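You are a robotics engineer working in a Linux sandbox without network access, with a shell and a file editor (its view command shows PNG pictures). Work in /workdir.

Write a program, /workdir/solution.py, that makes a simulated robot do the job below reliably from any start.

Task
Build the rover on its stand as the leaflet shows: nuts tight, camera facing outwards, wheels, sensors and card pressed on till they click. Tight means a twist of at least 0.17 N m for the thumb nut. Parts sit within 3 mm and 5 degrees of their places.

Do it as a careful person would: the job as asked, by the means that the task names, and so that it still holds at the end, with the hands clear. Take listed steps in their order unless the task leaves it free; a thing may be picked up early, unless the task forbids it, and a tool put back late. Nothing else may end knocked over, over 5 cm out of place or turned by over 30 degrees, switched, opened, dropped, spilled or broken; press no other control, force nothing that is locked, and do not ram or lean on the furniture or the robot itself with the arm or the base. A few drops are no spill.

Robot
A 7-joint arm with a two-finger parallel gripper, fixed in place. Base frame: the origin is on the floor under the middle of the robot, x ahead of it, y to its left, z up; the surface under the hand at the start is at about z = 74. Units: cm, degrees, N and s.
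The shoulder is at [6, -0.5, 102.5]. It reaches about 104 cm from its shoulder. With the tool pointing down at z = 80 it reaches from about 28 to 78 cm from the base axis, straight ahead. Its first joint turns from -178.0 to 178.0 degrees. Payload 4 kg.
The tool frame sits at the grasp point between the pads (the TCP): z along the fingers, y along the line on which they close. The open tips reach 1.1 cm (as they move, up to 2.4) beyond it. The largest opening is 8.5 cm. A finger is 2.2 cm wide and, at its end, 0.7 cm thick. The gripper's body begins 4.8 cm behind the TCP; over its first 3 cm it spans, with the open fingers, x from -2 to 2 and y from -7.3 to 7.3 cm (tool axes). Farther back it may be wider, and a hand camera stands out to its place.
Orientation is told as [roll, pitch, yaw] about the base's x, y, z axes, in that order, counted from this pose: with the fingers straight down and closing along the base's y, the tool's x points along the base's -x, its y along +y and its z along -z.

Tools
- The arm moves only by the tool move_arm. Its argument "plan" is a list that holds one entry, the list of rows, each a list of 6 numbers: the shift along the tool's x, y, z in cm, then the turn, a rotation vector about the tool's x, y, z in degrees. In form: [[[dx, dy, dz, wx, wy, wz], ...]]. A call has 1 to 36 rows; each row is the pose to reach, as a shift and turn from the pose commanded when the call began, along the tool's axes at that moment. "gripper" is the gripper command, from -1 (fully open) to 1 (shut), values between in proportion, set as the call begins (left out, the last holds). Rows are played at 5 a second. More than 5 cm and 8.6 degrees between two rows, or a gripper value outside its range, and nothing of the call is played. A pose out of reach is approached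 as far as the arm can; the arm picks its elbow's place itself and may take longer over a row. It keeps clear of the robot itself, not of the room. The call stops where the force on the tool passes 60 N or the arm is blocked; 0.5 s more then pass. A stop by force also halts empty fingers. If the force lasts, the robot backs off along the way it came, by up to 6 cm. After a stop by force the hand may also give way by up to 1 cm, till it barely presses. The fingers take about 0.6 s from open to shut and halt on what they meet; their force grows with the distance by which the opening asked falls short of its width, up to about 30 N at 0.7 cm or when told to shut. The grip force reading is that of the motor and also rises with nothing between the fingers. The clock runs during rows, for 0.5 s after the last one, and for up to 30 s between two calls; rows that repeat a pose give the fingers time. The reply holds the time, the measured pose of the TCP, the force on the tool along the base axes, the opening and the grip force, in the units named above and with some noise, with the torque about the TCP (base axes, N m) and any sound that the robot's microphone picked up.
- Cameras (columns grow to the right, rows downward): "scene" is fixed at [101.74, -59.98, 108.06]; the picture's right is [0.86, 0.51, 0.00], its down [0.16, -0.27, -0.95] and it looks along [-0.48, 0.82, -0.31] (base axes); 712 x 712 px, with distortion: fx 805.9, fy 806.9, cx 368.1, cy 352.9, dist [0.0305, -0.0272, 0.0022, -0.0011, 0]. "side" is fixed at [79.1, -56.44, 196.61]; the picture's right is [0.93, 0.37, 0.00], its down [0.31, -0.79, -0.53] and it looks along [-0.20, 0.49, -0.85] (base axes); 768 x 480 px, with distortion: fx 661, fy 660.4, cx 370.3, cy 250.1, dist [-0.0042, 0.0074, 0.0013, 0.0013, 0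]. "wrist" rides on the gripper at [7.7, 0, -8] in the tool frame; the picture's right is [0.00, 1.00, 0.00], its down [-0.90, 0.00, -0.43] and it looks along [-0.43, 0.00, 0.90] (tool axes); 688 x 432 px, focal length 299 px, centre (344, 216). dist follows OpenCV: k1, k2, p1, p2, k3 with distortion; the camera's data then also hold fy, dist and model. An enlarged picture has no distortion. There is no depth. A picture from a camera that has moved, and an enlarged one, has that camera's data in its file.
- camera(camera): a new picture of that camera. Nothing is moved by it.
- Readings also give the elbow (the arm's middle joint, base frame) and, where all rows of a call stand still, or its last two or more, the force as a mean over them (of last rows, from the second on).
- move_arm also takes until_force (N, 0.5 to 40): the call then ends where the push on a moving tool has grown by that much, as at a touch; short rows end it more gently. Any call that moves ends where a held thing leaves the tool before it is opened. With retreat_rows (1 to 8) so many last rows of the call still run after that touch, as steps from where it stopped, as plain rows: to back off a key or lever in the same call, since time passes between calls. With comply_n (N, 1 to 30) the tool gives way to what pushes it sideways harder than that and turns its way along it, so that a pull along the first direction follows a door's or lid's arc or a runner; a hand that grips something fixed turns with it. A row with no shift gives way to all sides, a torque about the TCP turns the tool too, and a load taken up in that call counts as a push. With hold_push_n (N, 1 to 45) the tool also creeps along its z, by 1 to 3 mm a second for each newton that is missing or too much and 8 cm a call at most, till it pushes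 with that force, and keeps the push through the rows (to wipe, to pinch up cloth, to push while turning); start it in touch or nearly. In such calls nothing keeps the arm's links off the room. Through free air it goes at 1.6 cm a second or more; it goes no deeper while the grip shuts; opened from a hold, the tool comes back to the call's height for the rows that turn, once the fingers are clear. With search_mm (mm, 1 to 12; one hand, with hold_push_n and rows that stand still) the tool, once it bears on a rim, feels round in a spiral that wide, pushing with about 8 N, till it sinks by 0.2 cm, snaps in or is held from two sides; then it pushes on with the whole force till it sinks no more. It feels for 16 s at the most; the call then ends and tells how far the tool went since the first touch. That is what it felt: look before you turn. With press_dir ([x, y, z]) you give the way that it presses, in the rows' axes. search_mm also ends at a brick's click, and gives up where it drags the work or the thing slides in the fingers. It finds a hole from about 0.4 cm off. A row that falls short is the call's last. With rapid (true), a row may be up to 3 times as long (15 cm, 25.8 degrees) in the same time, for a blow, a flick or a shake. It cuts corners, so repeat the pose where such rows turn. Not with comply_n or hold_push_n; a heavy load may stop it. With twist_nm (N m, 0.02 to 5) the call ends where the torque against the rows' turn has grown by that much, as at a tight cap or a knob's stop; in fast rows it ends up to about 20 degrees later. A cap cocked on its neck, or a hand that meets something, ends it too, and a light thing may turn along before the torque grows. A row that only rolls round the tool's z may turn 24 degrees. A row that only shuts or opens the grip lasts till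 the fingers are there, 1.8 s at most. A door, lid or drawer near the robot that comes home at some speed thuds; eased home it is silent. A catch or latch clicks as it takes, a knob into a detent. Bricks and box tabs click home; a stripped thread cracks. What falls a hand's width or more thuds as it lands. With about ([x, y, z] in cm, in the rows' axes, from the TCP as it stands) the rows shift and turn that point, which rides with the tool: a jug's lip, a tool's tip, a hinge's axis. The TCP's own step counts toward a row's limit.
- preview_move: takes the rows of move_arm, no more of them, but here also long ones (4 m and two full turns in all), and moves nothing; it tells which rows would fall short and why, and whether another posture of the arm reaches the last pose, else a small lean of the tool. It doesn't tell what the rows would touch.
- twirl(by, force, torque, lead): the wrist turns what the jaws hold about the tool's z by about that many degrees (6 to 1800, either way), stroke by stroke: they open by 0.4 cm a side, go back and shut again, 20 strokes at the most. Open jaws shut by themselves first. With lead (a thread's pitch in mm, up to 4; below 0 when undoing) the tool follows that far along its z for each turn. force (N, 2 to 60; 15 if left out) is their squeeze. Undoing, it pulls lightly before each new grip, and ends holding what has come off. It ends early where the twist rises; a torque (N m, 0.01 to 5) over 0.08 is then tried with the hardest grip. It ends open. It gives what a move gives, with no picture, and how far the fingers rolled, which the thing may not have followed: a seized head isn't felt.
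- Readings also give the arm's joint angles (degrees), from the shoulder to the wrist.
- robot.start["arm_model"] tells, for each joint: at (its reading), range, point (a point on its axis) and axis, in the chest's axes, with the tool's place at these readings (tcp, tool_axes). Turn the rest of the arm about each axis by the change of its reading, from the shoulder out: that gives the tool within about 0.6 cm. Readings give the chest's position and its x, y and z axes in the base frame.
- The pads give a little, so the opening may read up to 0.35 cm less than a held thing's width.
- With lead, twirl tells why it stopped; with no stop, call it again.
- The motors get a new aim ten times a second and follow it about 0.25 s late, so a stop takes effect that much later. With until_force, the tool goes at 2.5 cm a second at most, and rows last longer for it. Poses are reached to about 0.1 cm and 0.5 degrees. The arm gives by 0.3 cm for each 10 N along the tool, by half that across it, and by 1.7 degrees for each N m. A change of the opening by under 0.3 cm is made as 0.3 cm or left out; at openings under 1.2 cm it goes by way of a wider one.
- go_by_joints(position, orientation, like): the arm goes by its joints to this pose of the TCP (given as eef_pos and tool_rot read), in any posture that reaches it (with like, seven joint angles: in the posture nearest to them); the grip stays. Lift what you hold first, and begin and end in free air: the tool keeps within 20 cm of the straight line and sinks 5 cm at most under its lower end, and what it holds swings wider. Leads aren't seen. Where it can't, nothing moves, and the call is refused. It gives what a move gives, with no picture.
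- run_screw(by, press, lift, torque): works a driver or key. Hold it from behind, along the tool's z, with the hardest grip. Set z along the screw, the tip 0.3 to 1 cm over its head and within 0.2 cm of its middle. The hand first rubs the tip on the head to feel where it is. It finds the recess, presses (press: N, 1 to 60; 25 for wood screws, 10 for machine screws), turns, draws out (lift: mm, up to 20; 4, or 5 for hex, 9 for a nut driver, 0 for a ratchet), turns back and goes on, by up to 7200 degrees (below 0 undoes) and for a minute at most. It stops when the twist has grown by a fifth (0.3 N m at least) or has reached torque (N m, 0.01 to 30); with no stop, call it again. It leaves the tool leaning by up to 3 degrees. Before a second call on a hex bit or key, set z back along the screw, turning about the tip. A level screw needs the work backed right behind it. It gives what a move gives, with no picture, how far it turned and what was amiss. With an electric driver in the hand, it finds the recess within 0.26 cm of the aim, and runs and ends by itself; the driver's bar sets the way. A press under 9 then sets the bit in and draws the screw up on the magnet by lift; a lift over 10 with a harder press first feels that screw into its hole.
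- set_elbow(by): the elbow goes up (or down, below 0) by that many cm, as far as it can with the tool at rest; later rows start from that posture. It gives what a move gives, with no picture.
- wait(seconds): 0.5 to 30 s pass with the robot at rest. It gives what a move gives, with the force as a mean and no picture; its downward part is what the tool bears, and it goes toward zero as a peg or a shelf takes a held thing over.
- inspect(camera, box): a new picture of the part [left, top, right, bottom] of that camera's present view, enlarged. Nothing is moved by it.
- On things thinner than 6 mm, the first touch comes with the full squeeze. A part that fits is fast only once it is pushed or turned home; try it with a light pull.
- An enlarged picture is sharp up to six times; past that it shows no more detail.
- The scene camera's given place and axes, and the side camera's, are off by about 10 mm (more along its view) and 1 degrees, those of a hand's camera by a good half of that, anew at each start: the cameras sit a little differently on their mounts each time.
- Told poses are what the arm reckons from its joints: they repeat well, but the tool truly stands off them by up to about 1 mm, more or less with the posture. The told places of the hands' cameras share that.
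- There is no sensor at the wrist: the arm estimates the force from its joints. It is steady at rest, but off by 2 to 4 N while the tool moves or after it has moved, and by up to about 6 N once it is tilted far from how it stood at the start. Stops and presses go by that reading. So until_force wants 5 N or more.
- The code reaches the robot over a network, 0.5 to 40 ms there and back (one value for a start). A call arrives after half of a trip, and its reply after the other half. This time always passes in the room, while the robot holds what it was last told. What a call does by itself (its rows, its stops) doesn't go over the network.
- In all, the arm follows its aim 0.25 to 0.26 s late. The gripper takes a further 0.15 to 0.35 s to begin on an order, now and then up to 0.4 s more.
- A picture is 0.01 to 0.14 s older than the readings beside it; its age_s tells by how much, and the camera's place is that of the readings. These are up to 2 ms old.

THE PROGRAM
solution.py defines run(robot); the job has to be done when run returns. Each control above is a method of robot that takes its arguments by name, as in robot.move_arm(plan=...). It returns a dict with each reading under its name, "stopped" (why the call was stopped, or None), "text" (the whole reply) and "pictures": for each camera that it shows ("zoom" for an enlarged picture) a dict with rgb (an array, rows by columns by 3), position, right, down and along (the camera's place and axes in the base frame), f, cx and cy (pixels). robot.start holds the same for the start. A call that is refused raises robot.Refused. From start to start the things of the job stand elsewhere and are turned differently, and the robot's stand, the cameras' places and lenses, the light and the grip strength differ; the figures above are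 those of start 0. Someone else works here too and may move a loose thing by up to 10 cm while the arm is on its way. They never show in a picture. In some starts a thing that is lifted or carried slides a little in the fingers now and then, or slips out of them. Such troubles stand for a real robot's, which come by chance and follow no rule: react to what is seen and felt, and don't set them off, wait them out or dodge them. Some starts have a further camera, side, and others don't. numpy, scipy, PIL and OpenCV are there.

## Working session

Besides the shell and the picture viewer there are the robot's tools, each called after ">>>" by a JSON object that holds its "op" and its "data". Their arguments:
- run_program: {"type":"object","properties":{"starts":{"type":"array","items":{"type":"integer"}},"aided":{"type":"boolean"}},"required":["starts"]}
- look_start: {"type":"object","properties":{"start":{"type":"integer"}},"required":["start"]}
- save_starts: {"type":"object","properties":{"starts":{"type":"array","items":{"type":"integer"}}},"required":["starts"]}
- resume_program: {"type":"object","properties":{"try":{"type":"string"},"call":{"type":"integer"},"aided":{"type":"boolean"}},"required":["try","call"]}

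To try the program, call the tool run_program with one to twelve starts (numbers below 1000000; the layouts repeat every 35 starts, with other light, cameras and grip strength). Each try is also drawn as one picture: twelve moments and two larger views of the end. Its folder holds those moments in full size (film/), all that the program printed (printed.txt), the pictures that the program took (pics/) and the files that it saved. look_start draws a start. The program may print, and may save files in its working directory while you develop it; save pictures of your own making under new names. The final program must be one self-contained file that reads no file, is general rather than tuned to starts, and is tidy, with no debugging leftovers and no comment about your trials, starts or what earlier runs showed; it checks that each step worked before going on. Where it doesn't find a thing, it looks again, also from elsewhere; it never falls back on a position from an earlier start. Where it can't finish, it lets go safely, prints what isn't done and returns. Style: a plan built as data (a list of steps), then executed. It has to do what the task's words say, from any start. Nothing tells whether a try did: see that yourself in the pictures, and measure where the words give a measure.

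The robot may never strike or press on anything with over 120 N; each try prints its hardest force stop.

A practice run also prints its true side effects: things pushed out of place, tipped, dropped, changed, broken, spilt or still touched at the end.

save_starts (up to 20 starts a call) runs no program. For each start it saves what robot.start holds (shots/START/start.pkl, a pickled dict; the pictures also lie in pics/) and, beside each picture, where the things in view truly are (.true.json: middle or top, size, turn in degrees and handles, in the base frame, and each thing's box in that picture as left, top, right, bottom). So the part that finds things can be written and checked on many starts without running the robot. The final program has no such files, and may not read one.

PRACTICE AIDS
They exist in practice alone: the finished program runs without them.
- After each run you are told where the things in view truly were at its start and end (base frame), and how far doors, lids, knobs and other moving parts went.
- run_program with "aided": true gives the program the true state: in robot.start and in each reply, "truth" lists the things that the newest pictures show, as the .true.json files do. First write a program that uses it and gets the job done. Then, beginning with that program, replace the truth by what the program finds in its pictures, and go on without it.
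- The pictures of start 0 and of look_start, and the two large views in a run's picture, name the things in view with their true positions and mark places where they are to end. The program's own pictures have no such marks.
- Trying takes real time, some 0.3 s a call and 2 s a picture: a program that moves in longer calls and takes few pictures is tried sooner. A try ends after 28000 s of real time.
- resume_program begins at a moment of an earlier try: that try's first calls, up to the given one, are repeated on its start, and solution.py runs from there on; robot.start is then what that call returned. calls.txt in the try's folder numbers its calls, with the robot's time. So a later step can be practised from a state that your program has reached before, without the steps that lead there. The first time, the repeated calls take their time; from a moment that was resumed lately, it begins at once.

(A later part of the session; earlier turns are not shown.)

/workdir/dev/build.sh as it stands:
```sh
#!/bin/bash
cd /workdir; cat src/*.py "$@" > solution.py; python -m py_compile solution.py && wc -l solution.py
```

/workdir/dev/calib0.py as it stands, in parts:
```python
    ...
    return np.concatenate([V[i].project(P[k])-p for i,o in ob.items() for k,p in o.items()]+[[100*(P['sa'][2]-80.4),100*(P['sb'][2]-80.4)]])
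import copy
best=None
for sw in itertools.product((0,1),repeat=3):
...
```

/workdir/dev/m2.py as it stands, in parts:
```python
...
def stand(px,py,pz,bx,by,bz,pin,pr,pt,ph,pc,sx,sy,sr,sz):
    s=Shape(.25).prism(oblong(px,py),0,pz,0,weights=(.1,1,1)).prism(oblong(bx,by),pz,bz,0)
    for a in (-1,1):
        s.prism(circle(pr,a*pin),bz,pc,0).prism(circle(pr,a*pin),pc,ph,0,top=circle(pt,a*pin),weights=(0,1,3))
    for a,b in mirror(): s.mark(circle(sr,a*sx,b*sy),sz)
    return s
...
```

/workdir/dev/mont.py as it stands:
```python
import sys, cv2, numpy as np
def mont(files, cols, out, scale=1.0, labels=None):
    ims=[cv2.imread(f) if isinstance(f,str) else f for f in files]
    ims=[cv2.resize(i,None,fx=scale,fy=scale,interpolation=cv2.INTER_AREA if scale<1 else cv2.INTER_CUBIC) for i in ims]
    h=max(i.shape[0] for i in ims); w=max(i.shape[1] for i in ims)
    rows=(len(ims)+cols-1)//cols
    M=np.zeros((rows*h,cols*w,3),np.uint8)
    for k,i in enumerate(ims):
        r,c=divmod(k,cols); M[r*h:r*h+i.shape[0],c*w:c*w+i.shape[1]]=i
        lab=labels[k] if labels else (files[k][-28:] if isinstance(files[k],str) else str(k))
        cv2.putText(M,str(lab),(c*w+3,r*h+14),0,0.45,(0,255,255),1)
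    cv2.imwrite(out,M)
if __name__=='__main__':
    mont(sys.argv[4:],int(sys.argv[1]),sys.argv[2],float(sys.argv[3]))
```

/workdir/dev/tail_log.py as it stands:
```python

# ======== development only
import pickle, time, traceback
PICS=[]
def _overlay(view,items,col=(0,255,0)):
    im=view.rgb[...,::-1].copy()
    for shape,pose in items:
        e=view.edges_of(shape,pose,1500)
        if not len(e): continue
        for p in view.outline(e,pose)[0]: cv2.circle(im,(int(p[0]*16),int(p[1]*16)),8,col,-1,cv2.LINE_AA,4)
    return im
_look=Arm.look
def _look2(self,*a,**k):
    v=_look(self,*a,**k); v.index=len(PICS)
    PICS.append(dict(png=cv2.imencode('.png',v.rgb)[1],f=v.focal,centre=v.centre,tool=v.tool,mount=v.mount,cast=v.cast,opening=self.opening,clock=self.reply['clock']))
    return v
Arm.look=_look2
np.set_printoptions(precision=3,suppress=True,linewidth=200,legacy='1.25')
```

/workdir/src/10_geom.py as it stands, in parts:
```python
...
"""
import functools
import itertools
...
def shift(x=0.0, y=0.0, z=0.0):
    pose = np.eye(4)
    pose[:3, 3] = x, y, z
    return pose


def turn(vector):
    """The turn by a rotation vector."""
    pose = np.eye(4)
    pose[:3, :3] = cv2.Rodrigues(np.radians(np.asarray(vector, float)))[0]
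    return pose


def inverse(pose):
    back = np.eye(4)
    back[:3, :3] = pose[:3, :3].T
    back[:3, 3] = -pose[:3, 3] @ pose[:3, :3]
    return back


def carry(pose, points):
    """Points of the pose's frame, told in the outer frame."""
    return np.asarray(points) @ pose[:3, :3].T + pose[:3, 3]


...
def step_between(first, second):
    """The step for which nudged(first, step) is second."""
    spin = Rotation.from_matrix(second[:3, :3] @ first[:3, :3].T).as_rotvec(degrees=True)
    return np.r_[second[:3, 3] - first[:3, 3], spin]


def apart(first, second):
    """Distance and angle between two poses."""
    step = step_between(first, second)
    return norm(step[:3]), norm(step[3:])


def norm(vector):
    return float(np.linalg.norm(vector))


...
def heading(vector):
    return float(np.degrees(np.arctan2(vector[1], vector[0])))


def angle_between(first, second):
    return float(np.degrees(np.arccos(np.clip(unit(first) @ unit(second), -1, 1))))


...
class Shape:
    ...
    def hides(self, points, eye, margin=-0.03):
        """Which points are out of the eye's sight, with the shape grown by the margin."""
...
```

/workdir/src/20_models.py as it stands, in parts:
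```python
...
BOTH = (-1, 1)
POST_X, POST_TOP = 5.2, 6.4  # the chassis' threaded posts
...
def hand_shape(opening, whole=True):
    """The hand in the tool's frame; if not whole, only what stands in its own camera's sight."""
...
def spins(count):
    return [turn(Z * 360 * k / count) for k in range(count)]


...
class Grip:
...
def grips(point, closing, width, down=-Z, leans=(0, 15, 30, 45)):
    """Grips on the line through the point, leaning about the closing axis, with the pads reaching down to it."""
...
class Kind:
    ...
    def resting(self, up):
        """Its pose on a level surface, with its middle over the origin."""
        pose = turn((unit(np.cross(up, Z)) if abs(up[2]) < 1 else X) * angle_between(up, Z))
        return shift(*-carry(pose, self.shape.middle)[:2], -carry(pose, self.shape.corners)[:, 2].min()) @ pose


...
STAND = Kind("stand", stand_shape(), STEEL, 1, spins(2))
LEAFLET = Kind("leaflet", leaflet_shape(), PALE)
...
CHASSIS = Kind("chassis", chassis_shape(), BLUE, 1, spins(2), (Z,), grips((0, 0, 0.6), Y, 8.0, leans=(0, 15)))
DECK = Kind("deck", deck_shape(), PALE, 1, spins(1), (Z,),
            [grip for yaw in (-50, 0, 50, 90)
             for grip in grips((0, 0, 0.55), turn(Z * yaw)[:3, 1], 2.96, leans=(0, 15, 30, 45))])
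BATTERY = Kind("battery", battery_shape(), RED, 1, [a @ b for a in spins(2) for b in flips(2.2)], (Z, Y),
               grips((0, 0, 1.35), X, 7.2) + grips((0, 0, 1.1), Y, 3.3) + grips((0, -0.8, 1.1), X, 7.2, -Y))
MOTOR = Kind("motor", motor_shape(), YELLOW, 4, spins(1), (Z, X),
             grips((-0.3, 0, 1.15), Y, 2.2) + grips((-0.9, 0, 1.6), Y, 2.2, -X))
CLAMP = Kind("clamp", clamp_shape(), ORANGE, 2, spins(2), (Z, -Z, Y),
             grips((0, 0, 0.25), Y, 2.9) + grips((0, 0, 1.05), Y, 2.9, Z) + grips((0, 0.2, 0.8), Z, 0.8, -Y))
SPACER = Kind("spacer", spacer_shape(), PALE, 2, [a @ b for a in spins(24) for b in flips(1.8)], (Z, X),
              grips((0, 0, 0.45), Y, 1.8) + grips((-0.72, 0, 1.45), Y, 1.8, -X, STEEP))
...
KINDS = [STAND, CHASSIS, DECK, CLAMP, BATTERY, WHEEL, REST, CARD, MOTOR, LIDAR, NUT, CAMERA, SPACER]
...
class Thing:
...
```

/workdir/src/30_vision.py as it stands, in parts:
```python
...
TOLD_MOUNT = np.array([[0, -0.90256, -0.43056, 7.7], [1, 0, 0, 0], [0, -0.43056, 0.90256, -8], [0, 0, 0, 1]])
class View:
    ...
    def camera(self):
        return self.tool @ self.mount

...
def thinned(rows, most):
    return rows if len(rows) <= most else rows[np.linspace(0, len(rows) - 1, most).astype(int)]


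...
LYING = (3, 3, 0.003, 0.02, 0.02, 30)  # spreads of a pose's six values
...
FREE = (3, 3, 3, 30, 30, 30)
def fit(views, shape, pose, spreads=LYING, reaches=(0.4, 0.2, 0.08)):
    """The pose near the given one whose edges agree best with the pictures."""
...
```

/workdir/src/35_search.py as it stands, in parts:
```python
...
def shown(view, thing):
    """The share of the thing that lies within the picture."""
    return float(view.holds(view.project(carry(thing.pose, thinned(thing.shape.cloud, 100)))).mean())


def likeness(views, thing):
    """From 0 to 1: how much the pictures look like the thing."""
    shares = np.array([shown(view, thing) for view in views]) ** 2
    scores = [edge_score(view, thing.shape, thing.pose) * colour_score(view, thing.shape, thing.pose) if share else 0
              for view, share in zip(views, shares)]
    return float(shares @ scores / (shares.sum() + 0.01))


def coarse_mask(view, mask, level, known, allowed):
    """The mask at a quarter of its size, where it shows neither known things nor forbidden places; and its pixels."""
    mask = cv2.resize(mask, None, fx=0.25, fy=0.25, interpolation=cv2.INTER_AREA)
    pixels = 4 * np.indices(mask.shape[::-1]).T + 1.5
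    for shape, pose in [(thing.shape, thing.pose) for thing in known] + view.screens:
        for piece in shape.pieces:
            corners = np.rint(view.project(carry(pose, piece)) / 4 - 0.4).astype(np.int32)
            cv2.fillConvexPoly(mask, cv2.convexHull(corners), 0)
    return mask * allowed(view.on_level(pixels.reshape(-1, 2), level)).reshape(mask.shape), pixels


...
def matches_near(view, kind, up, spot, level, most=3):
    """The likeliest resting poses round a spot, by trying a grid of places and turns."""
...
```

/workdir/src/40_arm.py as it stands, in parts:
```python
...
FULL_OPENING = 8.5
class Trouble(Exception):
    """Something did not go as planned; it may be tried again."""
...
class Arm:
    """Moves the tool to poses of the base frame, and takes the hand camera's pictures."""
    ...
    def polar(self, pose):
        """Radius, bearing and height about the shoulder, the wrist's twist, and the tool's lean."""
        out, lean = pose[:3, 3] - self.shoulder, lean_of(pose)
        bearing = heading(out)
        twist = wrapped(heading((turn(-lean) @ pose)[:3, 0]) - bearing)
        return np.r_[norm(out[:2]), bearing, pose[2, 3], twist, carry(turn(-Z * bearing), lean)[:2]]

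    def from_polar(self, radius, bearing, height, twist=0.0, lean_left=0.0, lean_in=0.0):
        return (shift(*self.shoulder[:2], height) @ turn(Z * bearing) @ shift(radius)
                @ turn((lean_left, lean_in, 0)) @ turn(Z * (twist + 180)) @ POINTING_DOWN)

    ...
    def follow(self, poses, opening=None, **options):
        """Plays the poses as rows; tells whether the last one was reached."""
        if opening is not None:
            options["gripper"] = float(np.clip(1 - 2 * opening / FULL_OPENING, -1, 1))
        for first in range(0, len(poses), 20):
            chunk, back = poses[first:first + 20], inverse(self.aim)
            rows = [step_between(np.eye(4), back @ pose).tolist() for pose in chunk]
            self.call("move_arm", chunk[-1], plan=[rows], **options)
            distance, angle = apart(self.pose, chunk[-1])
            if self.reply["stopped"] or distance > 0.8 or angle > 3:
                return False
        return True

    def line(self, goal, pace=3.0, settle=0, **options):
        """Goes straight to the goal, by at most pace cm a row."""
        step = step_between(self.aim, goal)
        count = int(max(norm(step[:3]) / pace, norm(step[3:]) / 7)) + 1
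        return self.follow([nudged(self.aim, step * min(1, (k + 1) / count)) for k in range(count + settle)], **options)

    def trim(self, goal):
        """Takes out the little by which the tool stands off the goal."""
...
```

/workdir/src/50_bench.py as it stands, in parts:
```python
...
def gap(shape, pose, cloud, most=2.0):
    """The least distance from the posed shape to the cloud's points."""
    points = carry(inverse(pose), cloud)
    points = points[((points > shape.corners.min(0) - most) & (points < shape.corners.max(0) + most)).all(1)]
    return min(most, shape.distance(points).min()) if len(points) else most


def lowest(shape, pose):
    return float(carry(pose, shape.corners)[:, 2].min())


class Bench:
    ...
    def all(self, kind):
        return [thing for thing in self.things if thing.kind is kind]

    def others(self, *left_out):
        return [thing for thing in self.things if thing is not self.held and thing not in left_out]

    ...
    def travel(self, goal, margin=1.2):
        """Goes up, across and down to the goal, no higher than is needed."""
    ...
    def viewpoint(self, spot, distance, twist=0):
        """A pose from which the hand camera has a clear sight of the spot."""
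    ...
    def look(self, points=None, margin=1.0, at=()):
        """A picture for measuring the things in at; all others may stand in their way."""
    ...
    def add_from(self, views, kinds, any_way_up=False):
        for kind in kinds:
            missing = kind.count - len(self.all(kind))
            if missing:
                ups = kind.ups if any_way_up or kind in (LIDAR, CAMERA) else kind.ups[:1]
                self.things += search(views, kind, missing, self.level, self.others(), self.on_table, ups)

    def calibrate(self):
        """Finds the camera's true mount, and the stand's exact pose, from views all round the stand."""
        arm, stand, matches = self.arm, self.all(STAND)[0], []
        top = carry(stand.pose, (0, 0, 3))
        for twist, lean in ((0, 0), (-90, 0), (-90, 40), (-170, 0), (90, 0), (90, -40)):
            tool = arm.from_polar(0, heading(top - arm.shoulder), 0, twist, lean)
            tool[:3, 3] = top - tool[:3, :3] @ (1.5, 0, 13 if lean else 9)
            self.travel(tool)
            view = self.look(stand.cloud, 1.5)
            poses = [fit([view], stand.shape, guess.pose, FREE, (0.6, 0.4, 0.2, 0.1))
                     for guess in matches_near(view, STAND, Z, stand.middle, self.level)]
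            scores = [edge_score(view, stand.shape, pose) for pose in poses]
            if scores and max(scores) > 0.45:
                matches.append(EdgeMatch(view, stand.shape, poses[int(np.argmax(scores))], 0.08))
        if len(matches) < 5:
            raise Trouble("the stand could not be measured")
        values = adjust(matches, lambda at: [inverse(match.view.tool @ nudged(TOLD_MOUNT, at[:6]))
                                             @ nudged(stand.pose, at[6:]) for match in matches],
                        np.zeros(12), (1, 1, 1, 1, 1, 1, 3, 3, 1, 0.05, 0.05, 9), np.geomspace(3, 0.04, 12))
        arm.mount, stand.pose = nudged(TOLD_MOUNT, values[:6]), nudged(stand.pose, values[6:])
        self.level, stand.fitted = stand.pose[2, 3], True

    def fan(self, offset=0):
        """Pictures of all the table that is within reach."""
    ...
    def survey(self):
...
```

View /tmp/a.png

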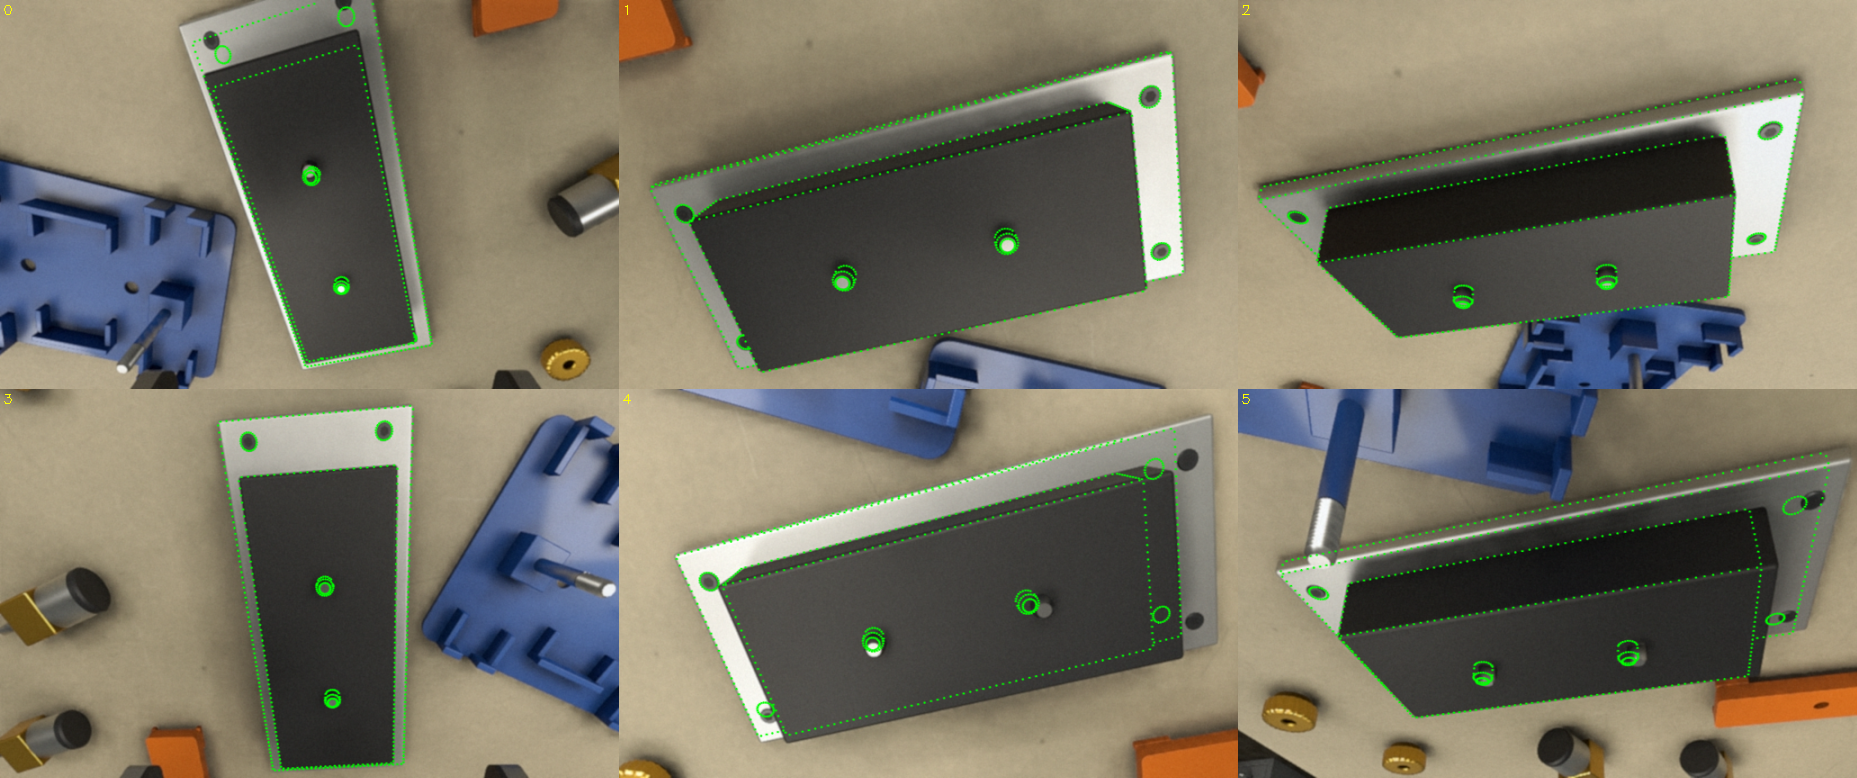

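```bash
cd /workdir && python - <<'E'
s=open('src/50_bench.py').read()
s=s.replace('''FREE, (0.6, 0.4, 0.2, 0.1))
                     for guess in matches_near(view, STAND, Z, stand.middle, self.level)]''','''FREE, (1, 0.6, 0.4, 0.2, 0.1)) for z in range(-2, 3)
                     for guess in matches_near(view, STAND, Z, stand.middle, self.level + z, most=1)]''')
open('src/50_bench.py','w').write(s)
s=open('src/35_search.py').read()
s=s.replace('''def coarse_mask(''','''def refitted(views, thing, usual=LYING, unusual=FREE):
    """The thing as the pictures show it; it is given the unusual freedom only if that fits clearly better."""
    tries = [Thing(thing.kind, fit(views, thing.shape, thing.pose, usual, (0.6, 0.3, 0.15, 0.07)))]
    tries += [Thing(thing.kind, fit(views, thing.shape, tries[0].pose, unusual, (reach, 0.3, 0.15, 0.07)))
              for reach in (0.3, 0.7) if unusual]
    scores = [likeness(views, guess) for guess in tries]
    best = int(np.argmax(np.array(scores) - 0.08 * (np.arange(len(tries)) > 0)))
    pose = tries[best].pose
    if len(thing.kind.symmetries) > 4:
        pose = pose @ turn(Z * -step_between(np.eye(4), inverse(thing.pose) @ pose)[5])
    return pose, scores[best]


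def coarse_mask(''')
open('src/35_search.py','w').write(s)
s=open('src/10_geom.py').read()
s=s.replace('import functools','import copy\nimport functools')
open('src/10_geom.py','w').write(s)
E
cat > src/60_hand.py <<'E'

# ---------------------------------------------------------------- taking things up and putting them down

class Handler(Bench):
    """Chooses grips, takes things up, and puts them down for another grip."""

    def strain(self, tool, width, cloud):
        """How awkward it is to grip or let go with the tool there; infinite if it can't be done."""
        lean = angle_between(tool[:3, 2], -Z)
        if lean > 62 or lowest(hand_shape(round(width, 1)), tool) < self.level + 0.06:
            return np.inf
        slack = min(self.arm.slack(tool), self.arm.slack(shift(z=5) @ tool))
        room = gap(hand_shape(round(width + 0.8, 1)), tool, cloud, 0.8) if slack > 0 else 0
        if room < 0.05:
            return np.inf
        return (lean / 30) ** 2 + max(0, 3 - slack) / 2 + 0.3 / room + 0.3 * (self.arm.polar(tool)[3] / 180) ** 2

    def holds_on(self, kind, poses, cloud):
        """For each of the kind's grips, the least strain over the poses and their like, and the tool's pose for it."""
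        strains, tools = [], []
        for grip in kind.grips:
            choices = [pose @ symmetry @ grip.tool for pose in poses for symmetry in kind.symmetries]
            costs = [self.strain(tool, grip.width, cloud) for tool in choices]
            strains.append(min(costs))
            tools.append(choices[int(np.argmin(costs))])
        return np.array(strains), tools

    def free_spot(self, thing):
        """A place on the table within easy reach and far from everything but the thing."""
        ahead = heading(self.table.middle - self.arm.shoulder)
        spots = np.array([self.arm.from_polar(radius, ahead + aside, self.level)[:3, 3]
                          for radius in range(40, 68, 3) for aside in range(-60, 61, 3)])
        cloud = thinned(self.cloud(thing), 3000)
        room = np.minimum([np.linalg.norm(cloud - spot, axis=1).min() for spot in spots],
                          -self.table.distance(spots * (1, 1, 0)))
        way = np.linalg.norm(spots - thing.middle, axis=1)
        return spots[np.argmax(np.minimum(room, thing.shape.radius + 7) - 0.03 * way)]

    def resting_poses(self, thing):
        spot = self.free_spot(thing)
        return [shift(*spot) @ yaw @ thing.kind.resting(up) for up in thing.kind.ups for yaw in spins(8)]

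    def route(self, thing, seats, direct=False):
        """The strain, the grip to take, and the pose to put the thing down in if no one grip takes it to a seat."""
        kind, cloud = thing.kind, self.cloud(thing)
        here, tools = self.holds_on(kind, [thing.pose], cloud)
        onward, stops = self.holds_on(kind, seats, cloud)[0][None], [None]
        if not direct and (here + onward).min() > 12:
            stops += self.resting_poses(thing)
            strains = np.array([self.holds_on(kind, [stop], cloud)[0] for stop in stops[1:]])
            for _ in range(3):
                further = (strains[:, None] + onward).min((1, 2))
                onward = np.vstack([onward[0], strains + further[:, None] + 8])
        total = here + onward
        stop, index = np.unravel_index(total.argmin(), total.shape)
        return total.min(), Grip(inverse(thing.pose) @ tools[index], kind.grips[index].width), stops[stop]

    def review(self, view):
        """Brings the loose things that the picture shows up to date; those that are gone are looked for in it."""
        for thing in [thing for thing in self.others() if not thing.fitted and thing.kind is not LEAFLET]:
            points = thinned(thing.cloud, 60)
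            hidden = [shape.hides(*(carry(inverse(pose), at) for at in (points, view.camera[:3, 3])))
                      for shape, pose in view.screens + [(other.shape, other.pose) for other in self.others(thing)]]
            if shown(view, thing) - np.any(hidden, 0).mean() > 0.75:
                thing.pose, score = refitted([view], thing, unusual=None)
                if score < 0.2:
                    self.things.remove(thing)
        self.add_from([view], KINDS, any_way_up=True)

    def seek(self, kind, spot):
        """Looks for missing things of the kind round the spot, and then all over the table."""
        for distance, twist in ((20, 0), (14, 90), (14, -90)):
            if len(self.all(kind)) < kind.count:
                self.travel(self.viewpoint(spot, distance, twist))
                self.review(self.look())
        for offset in (0, 12):
            if len(self.all(kind)) < kind.count:
                self.add_from(self.fan(offset), KINDS, any_way_up=True)

    def pick(self, thing, grip, views):
        arm, tool = self.arm, thing.pose @ grip.tool
        above = shift(z=thing.cloud[:, 2].max() + 1.4 - lowest(hand_shape(grip.width), tool))
        self.travel(above @ tool)
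        arm.grip(grip.width + 0.8)
        pose, score = refitted(views + [self.look(thing.cloud, 1.2, [thing])], thing)
        if score < 0.25 or apart(pose, thing.pose)[0] > 1:
            raise Trouble(f"the {thing.kind.name} is not where it was")
        thing.pose, tool = pose, pose @ grip.tool
        arm.line(shift(z=-0.7) @ above @ tool, 1)
        if not arm.line(tool, 0.35, until_force=6):
            raise Trouble(f"the fingers met something on their way to the {thing.kind.name}")
        arm.trim(tool)
        self.in_hand = inverse(arm.pose) @ thing.pose
        self.in_hand[1, 3] = inverse(grip.tool)[1, 3]
        arm.grip(grip.width - 1.1)
        if not -0.5 < arm.opening - grip.width < 0.25:
            raise Trouble(f"the fingers did not close on the {thing.kind.name}")
        self.held, self.width = thing, arm.opening
        self.check_grasp()
        self.move(shift(z=1.8) @ arm.aim, 0.6)

    def is_holding(self):
        return self.held is not None and self.arm.opening > self.width - 0.45

    def move(self, goal, pace, **options):
        if not self.arm.line(goal, pace, **options):
            raise Trouble(f"the arm did not arrive: {self.arm.reply['stopped']}")

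    def check_grasp(self):
        """Measures how the held thing sits in the fingers."""
        if not self.is_holding():
            raise Trouble(f"the {self.held.kind.name} slipped out")
        thing = Thing(self.held.kind, self.in_hand)
        view = copy.copy(self.look(carry(self.arm.pose, thing.cloud), 0.8))
        view.tool, view.screens = np.eye(4), [(view.screens[0][0], np.eye(4))]
        pose, score = refitted([view], thing, (0.3, 0.1, 0.002, 0.1, 0.1, 1), (1, 0.1, 1, 1, 10, 3))
        if score < 0.25:
            raise Trouble(f"the {thing.kind.name} can't be made out in the fingers")
        self.in_hand = pose

    def let_go(self):
        """Opens the fingers a little and lifts them clear."""
        arm, thing = self.arm, self.held
        thing.pose, self.held = arm.pose @ self.in_hand, None
        arm.grip(self.width + 0.9)
        self.move(shift(z=thing.cloud[:, 2].max() + 2 - lowest(hand_shape(round(arm.opening, 1)), arm.aim)) @ arm.aim, 0.7)

    def put_down(self, poses):
        """Sets the held thing down in the handiest of the resting poses."""
        cloud, back = self.cloud(), inverse(self.in_hand)
        tool = min((pose @ symmetry @ back for pose in poses for symmetry in self.held.kind.symmetries),
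                   key=lambda tool: (self.strain(shift(z=0.5) @ tool, self.width, cloud), tool[2, 2]))
        self.travel(shift(z=2) @ tool)
        self.arm.line(shift(z=-0.05) @ tool, 0.2, until_force=5)
        self.let_go()

E
cat > src/70_steps.py <<'E'

# ---------------------------------------------------------------- fitting the parts

@dataclass
class Step:
    title: str
    kind: Kind
    base: Kind  # the part in whose frame the seats are told
    seats: list  # poses that are all right
    stroke: float  # how far before its seat the part enters
    action: str = "lay"
    way: tuple = (0, 0, -1)  # the part's own direction in which it goes home


class Fitter(Handler):
    """Carries out the steps of the plan."""

    def seats(self, step):
        return [self.all(step.base)[0].pose @ seat for seat in step.seats]

    def fetch(self, step):
        """Takes up a loose part for the step, in a grip with which it can be fitted."""
        for _ in range(6):
            loose = [thing for thing in self.all(step.kind) if not thing.fitted]
            if not loose:
                raise Trouble(f"no {step.kind.name} was found")
            thing = min(loose, key=lambda thing: self.route(thing, self.seats(step), direct=True)[0])
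            self.travel(self.viewpoint(thing.middle, 8 + thing.shape.radius))
            self.arm.grip(FULL_OPENING)
            self.review(self.look())
            if thing not in self.things:
                self.seek(thing.kind, thing.middle)
                continue
            view = self.look(thing.cloud, 1.2, [thing])
            thing.pose = refitted([view], thing)[0]
            strain, grip, stop = self.route(thing, self.seats(step))
            if np.isinf(strain):
                raise Trouble(f"the {thing.kind.name} can't be gripped where it lies")
            self.pick(thing, grip, [view])
            if stop is None:
                return
            self.put_down([stop])
        raise Trouble(f"the {step.kind.name} could not be taken up")

    def line_up(self, step):
        """Brings the held part to just before its seat; gives the tool's pose with the part home, and the way there."""
        arm, base, cloud = self.arm, self.all(step.base)[0], self.cloud()
        seats = [seat @ symmetry for seat in step.seats for symmetry in step.kind.symmetries]
        strains = [self.strain(base.pose @ seat @ inverse(self.in_hand), self.width - 0.1, cloud) for seat in seats]
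        if np.isinf(min(strains)):
            raise Trouble(f"the {step.kind.name} sits badly in the fingers")
        seat, way = seats[int(np.argmin(strains))], self.seats(step)[0][:3, :3] @ step.way
        self.travel(shift(*-way * (step.stroke + 1.4)) @ base.pose @ seat @ inverse(self.in_hand))
        self.check_grasp()
        view = self.look(base.cloud, 0.5, [base])
        seen, score = refitted([view], base, (0.1, 0.1, 0.03, 0.02, 0.02, 0.3), None)
        if score < 0.2 or apart(seen, base.pose)[0] > 0.35:
            seen = base.pose
        home = seen @ seat @ inverse(self.in_hand)
        before = shift(*-way * (step.stroke + 0.25)) @ home
        self.move(before, 0.4, until_force=6)
        arm.trim(before)
        return home, way

    def shortfall(self, home, way):
        return (home[:3, 3] - self.arm.pose[:3, 3]) @ way

    def lay(self, step, home, way):
        self.arm.line(shift(*way * 0.1) @ home, 0.2, until_force=7)
        print('   lay', step.title, step_between(home, self.arm.pose), self.arm.reply['contact_force'], self.arm.reply['stopped'])
        return self.shortfall(home, way) < 0.2

    def mount(self, step):
        for _ in range(4):
            home, way = self.line_up(step)
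            if getattr(self, step.action)(step, home, way):
                return
            self.move(shift(*-way * (step.stroke + 1.4 - self.shortfall(home, way))) @ self.arm.aim, 0.4)
        raise Trouble(f"the {step.kind.name} does not go home")

    def verify(self, step, thing):
        """Looks whether the part sits in its seat."""
        seat = min((seat @ symmetry for seat in self.seats(step) for symmetry in step.kind.symmetries),
                   key=lambda seat: apart(seat, thing.pose)[1])
        thing.pose = seat
        self.move(shift(z=0.6 * thing.shape.radius) @ self.arm.aim, 2, settle=1)
        view = self.look(thing.cloud, 1, [thing])
        pose, score = refitted([view], thing)
        print('   verify', step_between(seat, pose), round(score, 2))
        thing.pose, thing.fitted = pose, True

    def do(self, step):
        self.fetch(step)
        thing = self.held
        self.mount(step)
        self.let_go()
        self.verify(step, thing)


CORNERS = list(itertools.product(BOTH, BOTH))
PLAN = [
    Step("chassis on the stand's pins", CHASSIS, STAND, [shift(z=2.98)], 0.65),
    Step("battery in its bay", BATTERY, CHASSIS, [shift(z=0.4) @ turn(Z * 90)], 1.2),
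    *(Step("motor in its pocket", MOTOR, CHASSIS, [shift(end * POST_X, side * 4.13, 0.4) @ turn(Z * side * 90)], 1.3)
      for end, side in CORNERS),
    *(Step("clamp over its post", CLAMP, CHASSIS, [shift(end * POST_X, 0, 2.2)], 3.8) for end in BOTH),
    *(Step("spacer over its post", SPACER, CHASSIS, [shift(end * POST_X, 0, 3.4)], 3.0) for end in BOTH),
    Step("deck over the posts", DECK, CHASSIS, [shift(z=5.2) @ spin for spin in spins(2)], 1.2),
]

E
cat >> dev/tail_log.py <<'E'
FITS=[]
_refitted=refitted
def refitted(views,thing,usual=LYING,unusual=FREE):
    pose,score=_refitted(views,thing,usual,unusual)
    who=traceback.extract_stack()[-2].name
    FITS.append(dict(who=who,pics=[v.index for v in views],kind=thing.kind.name,before=thing.pose.copy(),after=pose,score=score,things=[(t.kind.name,t.pose.copy()) for t in BENCH.things if t is not thing]))
    if who!='review' or score<0.25:
        print(f'  [{len(FITS)-1}] {who} {thing.kind.name} p{views[-1].index} {score:.2f}',step_between(thing.pose@shift(*thing.shape.middle),pose@shift(*thing.shape.middle)).round(2))
        cv2.imwrite(f'fit{len(FITS)-1:03d}.jpg',_overlay(views[-1],[(thing.shape,pose)]))
    return pose,score
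CALLS=open('moves.txt','w')
_call=Arm.call
def _call2(self,control,aim=None,**a):
    r=_call(self,control,aim,**a)
    who=[f.name for f in traceback.extract_stack()[:-1] if f.name not in('follow','line','move')][-1]
    print(r['clock'],who,control,{k:(len(v[0]) if k=='plan' else np.round(v,2).tolist()) for k,v in a.items()},'err',step_between(self.aim if aim is None else aim,self.pose).round(2),'F',r['contact_force'],'w',r['grip_width'],r['finger_force'],'j',np.round(r['joint angles']).astype(int).tolist(),
          {k:v for k,v in r.items() if v and k not in ('text','clock','eef_pos','tool_rot','contact_force','ft_torque','grip_width','finger_force','joint angles','elbow','chest position','chest axes','pictures','mean force',"joints allow a turn about the tool's z of",'truth')},file=CALLS,flush=True)
    return r
Arm.call=_call2
def dump(b):
    pickle.dump(dict(pics=PICS,fits=FITS,things=[(t.kind.name,t.pose,t.fitted) for t in b.things],level=b.level,table=b.table.corners,mount=b.arm.mount,cast=b.arm.cast,bias=b.arm.bias),open('log.pkl','wb'))
E
cat > dev/tail_a.py <<'E'
def run(robot):
    global BENCH
    arm=Arm(robot); b=BENCH=Fitter(arm); t=time.time()
    try:
        b.survey()
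        print(step_between(TOLD_MOUNT,arm.mount),round(b.level,3),' '.join(f'{t.kind.name[:3]}{t.score:.2f}' for t in b.things))
        for step in PLAN:
            print(step.title,arm.reply['clock']); b.do(step)
    except Exception: print(traceback.format_exc())
    dump(b)
E
bash dev/build.sh dev/tail_log.py dev/tail_a.py
```

```text
1387 solution.py
```

>>> {"op": "run_program", "data": {"starts": [38]}}

```text
start 38: the program ran to its end; ended at 311 s after 231 calls; force stops 0; side effects: rv clamp0 is still touched; picture: runs/009_start38/film.png
truly, at the start (base frame, cm): rover chassis middle [43.6, 39.2, 77.2], turned 16.0 degrees; gear motor middle [61.8, 18.6, 75.1], turned -26.0 degrees; gear motor middle [56.7, 3.2, 75.1], turned -34.0 degrees; gear motor middle [69.6, 21.4, 75.1], turned -29.0 degrees; gear motor middle [63.9, 6.4, 75.1], turned -53.0 degrees; battery pack middle [25.9, 65.0, 75.1], turned -142.0 degrees; motor clamp middle [54.1, 54.0, 74.6], turned 163.0 degrees; deck spacer middle [83.0, 6.6, 74.9], turned 60.0 degrees; motor clamp middle [67.7, 30.3, 74.6], turned -137.0 degrees; deck spacer middle [83.9, -12.4, 74.9], turned 132.0 degrees; rover deck middle [36.6, 59.8, 74.8], turned -39.0 degrees; rover wheel middle [78.7, -0.6, 74.9], turned 172.0 degrees; rover wheel middle [73.4, 11.2, 74.9], turned -126.0 degrees; rover wheel middle [90.3, 5.7, 74.9], turned 129.0 degrees; rover wheel middle [82.4, 29.3, 74.9], turned -130.0 degrees; thumb nut middle [53.2, 13.1, 74.6], turned -172.0 degrees
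truly, at the end (base frame, cm): rover chassis middle [53.6, 29.6, 80.2], turned -45.0 degrees; gear motor middle [47.3, 28.6, 78.5], turned 135.0 degrees; gear motor middle [52.6, 23.3, 78.5], turned -46.0 degrees; gear motor middle [60.0, 30.6, 78.5], turned -45.0 degrees; gear motor middle [54.6, 36.0, 78.5], turned 135.0 degrees; battery pack middle [53.6, 29.6, 78.5], turned 135.0 degrees; motor clamp middle [54.0, 54.0, 76.6], turned 163.0 degrees; deck spacer middle [83.0, 6.6, 74.9], turned 60.0 degrees; motor clamp middle [76.2, 31.4, 74.6], turned -133.0 degrees; deck spacer middle [83.9, -12.4, 74.9], turned 132.0 degrees; rover deck middle [36.6, 59.8, 74.8], turned -39.0 degrees; rover wheel middle [78.7, -0.6, 74.9], turned 172.0 degrees; rover wheel middle [73.4, 11.2, 74.9], turned -126.0 degrees; rover wheel middle [90.3, 5.7, 74.9], turned 129.0 degrees; rover wheel middle [82.4, 29.3, 74.9], turned -130.0 degrees; thumb nut middle [53.2, 13.1, 74.6], turned -172.0 degrees
1.272  0.195  0.24  -0.261] [0.4, 0.7, 1.8] stopped in row 5: the force on the tool changed by as much as was asked; the commanded pose now lies on the row's line, as far along as the tool got
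  [38] check_grasp motor p42 0.56 [-0.    0.   -0.    0.01  0.   -0.1 ]
  [39] line_up chassis p43 0.40 [ 0.02  0.05  0.04  0.   -0.   -0.04]
   lay motor in its pocket [ 0.019  0.002  0.039 -0.072 -0.195 -0.011] [1.3, -0.2, 4.5] None
  [40] verify motor p44 0.54 [ 0.11  0.08  0.   -0.   -0.   -0.52]
   verify [ 0.108  0.086  0.    -0.    -0.    -0.515] 0.54
motor in its pocket 222.9
  [48] fetch motor p46 0.53 [ 0.02 -0.02  0.    0.    0.    0.08]
  [49] pick motor p47 0.50 [0.   0.   0.   0.   0.   0.05]
  [50] check_grasp motor p48 0.46 [ 0.    0.01 -0.    0.   -0.01 -0.16]
  [51] check_grasp motor p49 0.53 [ 0.03  0.01  0.    0.01 -0.02  0.26]
  [52] line_up chassis p50 0.40 [-0.03  0.02  0.02  0.    0.   -0.04]
   lay motor in its pocket [ 0.04   0.017  0.06  -0.069 -0.136 -0.131] [-1.3, 1.1, 2.9] None
  [53] verify motor p51 0.50 [-0.    0.06  0.    0.    0.   -0.01]
   verify [-0.002  0.059  0.     0.     0.    -0.012] 0.5
motor in its pocket 256.3
  [57] fetch motor p53 0.57 [ 0.01 -0.01  0.    0.   -0.    0.02]
  [58] pick motor p54 0.52 [-0.    0.    0.    0.    0.   -0.01]
  [59] check_grasp motor p55 0.47 [-0.02  0.01 -0.    0.    0.   -0.15]
  [60] check_grasp motor p56 0.58 [ 0.02  0.02 -0.    0.01 -0.   -0.08]
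  [61] line_up chassis p57 0.44 [ 0.01  0.02  0.02  0.   -0.   -0.13]
   lay motor in its pocket [-0.011  0.043  0.035 -0.079 -0.023  0.095] [1.0, -0.2, 4.4] None
  [62] verify motor p58 0.51 [ 0.07  0.01  0.   -0.    0.   -0.61]
   verify [ 0.076  0.011  0.    -0.     0.    -0.607] 0.51
clamp over its post 292.8
  [66] fetch clamp p60 0.80 [-0.03 -0.01  0.    0.   -0.    0.04]
  [67] pick clamp p61 0.81 [ 0.    0.    0.    0.    0.   -0.01]
  [68] check_grasp clamp p62 0.77 [ 0.05  0.02 -0.14  0.09  0.13 -0.08]
Traceback (most recent call last):
  File "solution.py", line 1385, in run
    print(step.title,arm.reply['clock']); b.do(step)
                                          ~~~~^^^^^^
  File "solution.py", line 1323, in do
    self.mount(step)
    ~~~~~~~~~~^^^^^^
  File "solution.py", line 1303, in mount
    home, way = self.line_up(step)
                ~~~~~~~~~~~~^^^^^^
  File "solution.py", line 1279, in line_up
    raise Trouble(f"the {step.kind.name} sits badly in the fingers")
<run_path>.Trouble: the clamp sits badly in the fingers
```

```bash
cd /workdir/runs/009_start38; head -42 printed.txt | cut -c1-150; sed -n 18,62p moves.txt | cut -c1-230 | sed 's/move_arm //; s/  */ /g'
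cat > /workdir/dev/fm.py <<'E'
import sys,glob; sys.path.insert(0,'/workdir/dev')
from mont import mont
d=sorted(glob.glob(f'/workdir/runs/{sys.argv[1]}'))[-1]; ids=sys.argv[2:]
cols=2 if len(ids)<=4 else 3 if len(ids)<=9 else 4
mont([f'{d}/fit{int(i):03d}.jpg' for i in ids],cols,'/tmp/a.png',{2:1,3:.8,4:.62}[cols],labels=ids)
E
python /workdir/dev/fm.py 009_start38 $(grep -E 'check_grasp|line_up|\] verify' printed.txt | grep -o '^  \[[0-9]*' | tr -d ' [' | sed -n '2,4p;6,8p;10,16p') 61 62 68
```

```text
[-0.196  0.066  1.182  0.269  0.133  0.189] 73.947 lea0.42 sta0.58 cha0.51 dec0.60 cla0.66 cla0.59 bat0.53 whe0.43 whe0.43 whe0.43 whe0.42 woo0.56 car
chassis on the stand's pins 54.3
  [5] fetch chassis p16 0.55 [ 0.01  0.   -0.   -0.   -0.   -0.  ]
  [6] pick chassis p17 0.56 [-0.01  0.   -0.   -0.   -0.    0.04]
  [7] check_grasp chassis p18 0.63 [ 0.05  0.01 -0.06 -0.04 -0.2   0.06]
  [8] check_grasp chassis p19 0.60 [-0.   -0.    0.   -0.02  0.   -0.  ]
  [9] line_up stand p20 0.60 [-0.02  0.01 -0.   -0.    0.   -0.02]
   lay chassis on the stand's pins [-0.007  0.009  0.074 -0.088  0.178  0.211] [0.3, 1.1, -0.9] stopped in row 5: the force on the tool changed by as 
  [10] verify chassis p21 0.55 [ 0.01  0.    0.   -0.    0.    0.09]
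   verify [ 0.01   0.003  0.    -0.     0.     0.088] 0.55
battery in its bay 112.2
  [13] fetch battery p23 0.70 [ 0.01  0.    0.   -0.   -0.   -0.14]
  [14] pick battery p24 0.64 [-0.01  0.    0.   -0.   -0.   -0.04]
  [15] check_grasp battery p25 0.63 [ 0.    0.03 -0.02 -0.26  1.89 -0.23]
  [16] check_grasp battery p26 0.52 [-0.01 -0.   -0.    0.01 -0.01 -0.02]
  [17] line_up chassis p27 0.47 [-0.02  0.02  0.03  0.   -0.   -0.01]
   lay battery in its bay [ 0.032  0.026  0.097 -0.092 -0.361  0.292] [0.4, 0.4, 2.1] stopped in row 8: the force on the tool changed by as much as wa
  [18] verify battery p28 0.62 [ 0.05  0.02  0.    0.   -0.   -0.27]
   verify [ 0.053  0.017  0.     0.    -0.    -0.27 ] 0.62
motor in its pocket 145.2
  [23] fetch motor p30 0.52 [ 0.02 -0.03  0.    0.    0.   -0.24]
  [24] pick motor p31 0.50 [0.   0.   0.   0.   0.   0.02]
  [25] check_grasp motor p32 0.49 [-0.04  0.01 -0.    0.01 -0.01  0.19]
  [26] check_grasp motor p33 0.54 [ 0.03  0.01  0.    0.01 -0.01 -0.24]
  [27] line_up chassis p34 0.44 [-0.04  0.03  0.04  0.   -0.    0.  ]
   lay motor in its pocket [-0.046 -0.001 -0.014  0.042  0.018 -0.169] [0.9, 1.5, 2.4] None
  [28] verify motor p35 0.50 [-0.06  0.08 -0.   -0.    0.   -0.39]
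   verify [-0.064  0.075 -0.    -0.     0.    -0.391] 0.5
motor in its pocket 177.3
  [33] fetch motor p37 0.52 [ 0.02 -0.02  0.   -0.    0.   -0.2 ]
  [34] pick motor p38 0.51 [-0.   -0.01 -0.    0.    0.   -0.02]
  [35] check_grasp motor p39 0.47 [-0.06  0.02 -0.    0.01 -0.02  0.51]
  [36] check_grasp motor p40 0.56 [-0.01  0.   -0.    0.01  0.   -0.05]
  [37] line_up chassis p41 0.44 [ 0.04  0.08  0.04  0.   -0.   -0.05]
   lay motor in its pocket [-0.034 -0.011  1.272  0.195  0.24  -0.261] [0.4, 0.7, 1.8] stopped in row 5: the force on the tool changed by as much as w
  [38] check_grasp motor p42 0.56 [-0.    0.   -0.    0.01  0.   -0.1 ]
  [39] line_up chassis p43 0.40 [ 0.02  0.05  0.04  0.   -0.   -0.04]
   lay motor in its pocket [ 0.019  0.002  0.039 -0.072 -0.195 -0.011] [1.3, -0.2, 4.5] None
  [40] verify motor p44 0.54 [ 0.11  0.08  0.   -0.   -0.   -0.52]
   verify [ 0.108  0.086  0.    -0.    -0.    -0.515] 0.54
motor in its pocket 222.9
  [48] fetch motor p46 0.53 [ 0.02 -0.02  0.    0.    0.    0.08]
54.3 travel {'plan': 9} err [-0.02 -0.05 0.02 0.18 0.2 0.11] F [-1.5, 2.7, 0.3] w 8.51 0.0 j [37, 16, -15, 87, 6, 50, -5] {}
80.9 travel {'plan': 5} err [-0.09 0.02 0.01 0.07 -0.07 0.01] F [0.8, 1.9, 0.2] w 8.51 0.1 j [39, 35, -12, 78, 8, 68, -6] {}
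82.1 grip {'plan': 3, 'gripper': -1.0} err [-0.09 0.02 0.05 0.14 -0.14 0.01] F [0.8, 1.8, -0.3] w 8.51 0.0 j [39, 35, -12, 78, 8, 68, -6] {}
85.0 travel {'plan': 10} err [-0.03 -0.02 -0.01 -0.06 0.19 0.26] F [1.4, 1.4, 0.0] w 8.51 0.1 j [32, 47, -25, 82, 22, 56, 44] {}
86.1 grip {'plan': 3, 'gripper': -1.0} err [-0.04 0. 0.01 -0.06 0.19 0.26] F [1.5, 1.3, 0.1] w 8.51 0.0 j [32, 47, -25, 82, 22, 56, 44] {}
87.2 pick {'plan': 1} err [-0.07 0. 0.04 -0.06 0.19 0.22] F [0.1, 0.1, 0.4] w 8.51 0.1 j [32, 48, -25, 82, 22, 55, 44] {}
91.5 pick {'plan': 19, 'until_force': 6} err [-0.02 0.02 0.02 -0.06 0.19 0.22] F [1.6, 0.6, 0.4] w 8.51 0.0 j [33, 53, -23, 84, 25, 48, 42] {}
92.5 trim {'plan': 2} err [-0.05 0.03 0.05 0.03 -0.1 -0.06] F [-0.9, 0.9, 0.5] w 8.51 0.1 j [34, 53, -22, 85, 25, 47, 41] {}
93.4 trim {'plan': 2} err [-0.05 0.05 -0.04 -0.02 0.1 0.16] F [0.0, 2.0, 0.6] w 8.51 0.1 j [33, 53, -23, 84, 25, 47, 42] {}
94.3 trim {'plan': 2} err [-0.01 0.05 0.04 0.04 -0.09 -0.01] F [1.3, 0.8, -0.6] w 8.51 0.0 j [34, 53, -22, 85, 25, 47, 42] {}
95.9 grip {'plan': 3, 'gripper': -0.62} err [ 0.03 -0.02 0.08 0.13 -0.07 -0.18] F [0.6, 0.2, 2.3] w 7.99 39.7 j [33, 53, -22, 85, 25, 47, 42] {}
97.2 pick {'plan': 3} err [-0.04 -0.06 0.04 0.03 -0.1 -0.18] F [0.3, 1.1, -3.0] w 7.99 39.7 j [33, 51, -23, 85, 24, 49, 42] {}
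98.2 travel {'plan': 2} err [-0.03 -0.08 0.07 0.03 -0.1 -0.18] F [0.7, 0.1, -2.8] w 7.99 39.6 j [32, 49, -24, 84, 23, 53, 43] {}
100.7 travel {'plan': 10} err [ 0.03 -0.07 0.02 -0. 0.12 0.09] F [-0.3, 1.9, -3.2] w 7.99 39.8 j [27, 48, -9, 80, 9, 53, 7] {}
102.2 line_up {'plan': 3, 'until_force': 6} err [-0.05 -0.02 0.04 -0.02 0.11 0.21] F [-0.7, 0.6, -1.3] w 7.99 39.7 j [27, 49, -9, 80, 9, 51, 7] {}
103.1 trim {'plan': 2} err [ 0.01 -0.03 0.06 0.04 -0.28 -0.08] F [-0.9, 0.8, -2.2] w 7.99 40.1 j [27, 49, -9, 81, 9, 51, 6] {}
104.0 trim {'plan': 2} err [-0.03 -0.09 0.09 0.02 -0.17 -0.37] F [-0.1, 0.5, -1.7] w 7.99 40.0 j [27, 49, -9, 80, 9, 51, 6] {}
105.0 trim {'plan': 2} err [ 0. -0.01 -0. -0.07 0. -0.16] F [-1.1, 1.1, -2.8] w 7.99 39.7 j [27, 49, -9, 80, 9, 52, 7] {}
106.8 lay {'plan': 5, 'until_force': 7} err [-0.01 0.01 0.17 -0.09 0.18 0.21] F [0.3, 1.1, -0.9] w 7.99 40.2 j [27, 50, -9, 80, 9, 50, 7] {'stopped': "stopped in row 5: the force on the tool changed by as much as was 
108.1 grip {'plan': 3, 'gripper': -1.0} err [ 0. 0. 0.01 0.07 -0.07 -0.1 ] F [1.2, 2.5, 2.4] w 8.51 0.0 j [27, 50, -9, 80, 9, 50, 7] {}
110.8 let_go {'plan': 11} err [ 0.02 -0.02 0.05 0.07 -0.07 -0. ] F [-1.1, 0.1, -1.1] w 8.51 0.0 j [26, 44, -10, 77, 8, 60, 8] {}
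112.2 verify {'plan': 4} err [ 0. 0. 0.03 0.07 -0.07 -0.1 ] F [-0.4, -0.5, 0.1] w 8.51 0.1 j [26, 40, -10, 72, 7, 68, 8] {}
115.8 travel {'plan': 13} err [-0.01 0.03 -0.02 0.22 0.04 -0.01] F [0.9, 1.9, 0.5] w 8.51 0.0 j [68, 56, -15, 50, 13, 75, -6] {}
117.0 grip {'plan': 3, 'gripper': -1.0} err [-0.01 -0.05 0. 0.32 0.01 -0.01] F [0.2, 1.0, 1.4] w 8.51 0.1 j [68, 56, -15, 50, 13, 75, -6] {}
119.6 travel {'plan': 9} err [-0. -0.03 -0.01 0.14 -0.02 -0.08] F [-0.4, 1.6, 1.1] w 8.51 0.1 j [66, 67, -24, 43, 23, 73, 46] {}
121.2 grip {'plan': 3, 'gripper': -0.88} err [-0. -0.03 -0.01 0.14 -0.02 -0.08] F [-0.5, 1.6, 0.9] w 8.05 0.0 j [66, 67, -24, 43, 23, 73, 46] {}
122.1 pick {'plan': 1} err [ 0.04 0.06 0.04 0.14 -0.02 -0.04] F [0.3, 0.3, 0.5] w 8.05 0.0 j [66, 68, -24, 43, 23, 72, 46] {}
123.6 pick {'plan': 5, 'until_force': 6} err [-0.02 -0.04 -0.01 0.14 -0.02 -0.04] F [-1.0, 1.5, 1.4] w 8.05 0.2 j [66, 69, -23, 44, 23, 70, 46] {}
124.6 trim {'plan': 2} err [-0.02 -0.08 0.01 0.28 -0.03 -0.08] F [-0.9, 1.5, 1.4] w 8.05 0.0 j [66, 69, -23, 44, 23, 70, 46] {}
125.5 trim {'plan': 2} err [-0.01 0.01 -0. 0.42 -0.05 -0.12] F [-0.5, 1.2, 2.0] w 8.05 0.2 j [66, 69, -23, 44, 23, 70, 46] {}
126.4 trim {'plan': 2} err [ 0.05 -0.02 -0.04 0.05 -0.22 -0.16] F [0.4, 1.1, 0.3] w 8.05 0.0 j [66, 69, -23, 43, 23, 71, 46] {}
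128.0 grip {'plan': 3, 'gripper': -0.44} err [ 0.04 -0.01 0.01 -0.3 -0.11 -0.04] F [1.1, 1.3, 1.4] w 7.19 39.3 j [66, 69, -23, 43, 23, 71, 46] {}
129.5 pick {'plan': 3} err [-0.02 -0.01 -0. -0.38 -0.17 -0.04] F [-0.4, 2.5, 0.5] w 7.19 39.3 j [66, 68, -23, 43, 23, 73, 46] {}
133.0 travel {'plan': 14} err [ 0.06 0.1 0.25 -0.23 -0.09 0.25] F [-0.5, 1.0, -2.4] w 7.19 39.2 j [28, 43, -9, 70, 7, 69, 9] {}
134.7 travel {'plan': 6} err [ 0.06 0.05 -0.04 -0.3 -0.02 -0.25] F [-1.1, 1.9, -0.2] w 7.19 38.8 j [28, 48, -8, 75, 7, 60, 8] {}
136.1 line_up {'plan': 3, 'until_force': 6} err [-0.02 -0.03 -0.05 -0.3 -0.01 -0.21] F [1.3, 1.1, 0.3] w 7.19 39.4 j [28, 49, -8, 76, 8, 58, 7] {}
137.1 trim {'plan': 2} err [ 0.03 0.08 -0.02 -0.11 0.2 -0.44] F [-0.4, 0.8, 0.1] w 7.19 39.0 j [28, 49, -8, 76, 7, 58, 8] {}
138.0 trim {'plan': 2} err [ 0.03 0.06 -0.02 0.08 0.4 -0.18] F [0.8, 1.7, -1.5] w 7.19 38.7 j [27, 49, -8, 76, 7, 58, 8] {}
138.9 trim {'plan': 2} err [ 0.02 0.04 -0.05 -0.09 -0.03 0.12] F [1.6, 2.3, -0.8] w 7.19 39.4 j [28, 49, -8, 76, 8, 57, 8] {}
141.2 lay {'plan': 8, 'until_force': 7} err [ 0.03 0.03 0.2 -0.09 -0.36 0.29] F [0.4, 0.4, 2.1] w 7.19 39.1 j [28, 50, -8, 77, 8, 56, 8] {'stopped': "stopped in row 8: the force on the tool changed by as much as was a
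142.8 grip {'plan': 3, 'gripper': -0.9} err [ 0. -0.01 0.01 0. 0. 0. ] F [0.5, 0.4, 1.8] w 8.12 0.1 j [28, 50, -8, 77, 8, 56, 8] {}
144.1 let_go {'plan': 4} err [ 0.01 0. 0.09 0.07 -0.07 -0. ] F [-1.1, 2.4, -0.3] w 8.12 0.0 j [28, 48, -8, 76, 8, 59, 8] {}
145.2 verify {'plan': 3} err [-0.07 -0.02 0.05 0.07 -0.07 -0. ] F [-0.5, 0.6, -0.6] w 8.12 0.1 j [28, 46, -8, 75, 7, 62, 8] {}
147.9 travel {'plan': 9} err [-0.13 -0.1 0.03 0.21 -0.09 -0.49] F [0.8, 1.4, -0.1] w 8.12 0.0 j [4, 33, 1, 95, -1, 52, 1] {}
149.1 travel {'plan': 3} err [-0.15 -0.07 0.04 0.1 0.01 -0.39] F [-0.3, 0.2, 1.3] w 8.12 0.0 j [4, 34, 1, 96, -1, 50, 1] {}
```

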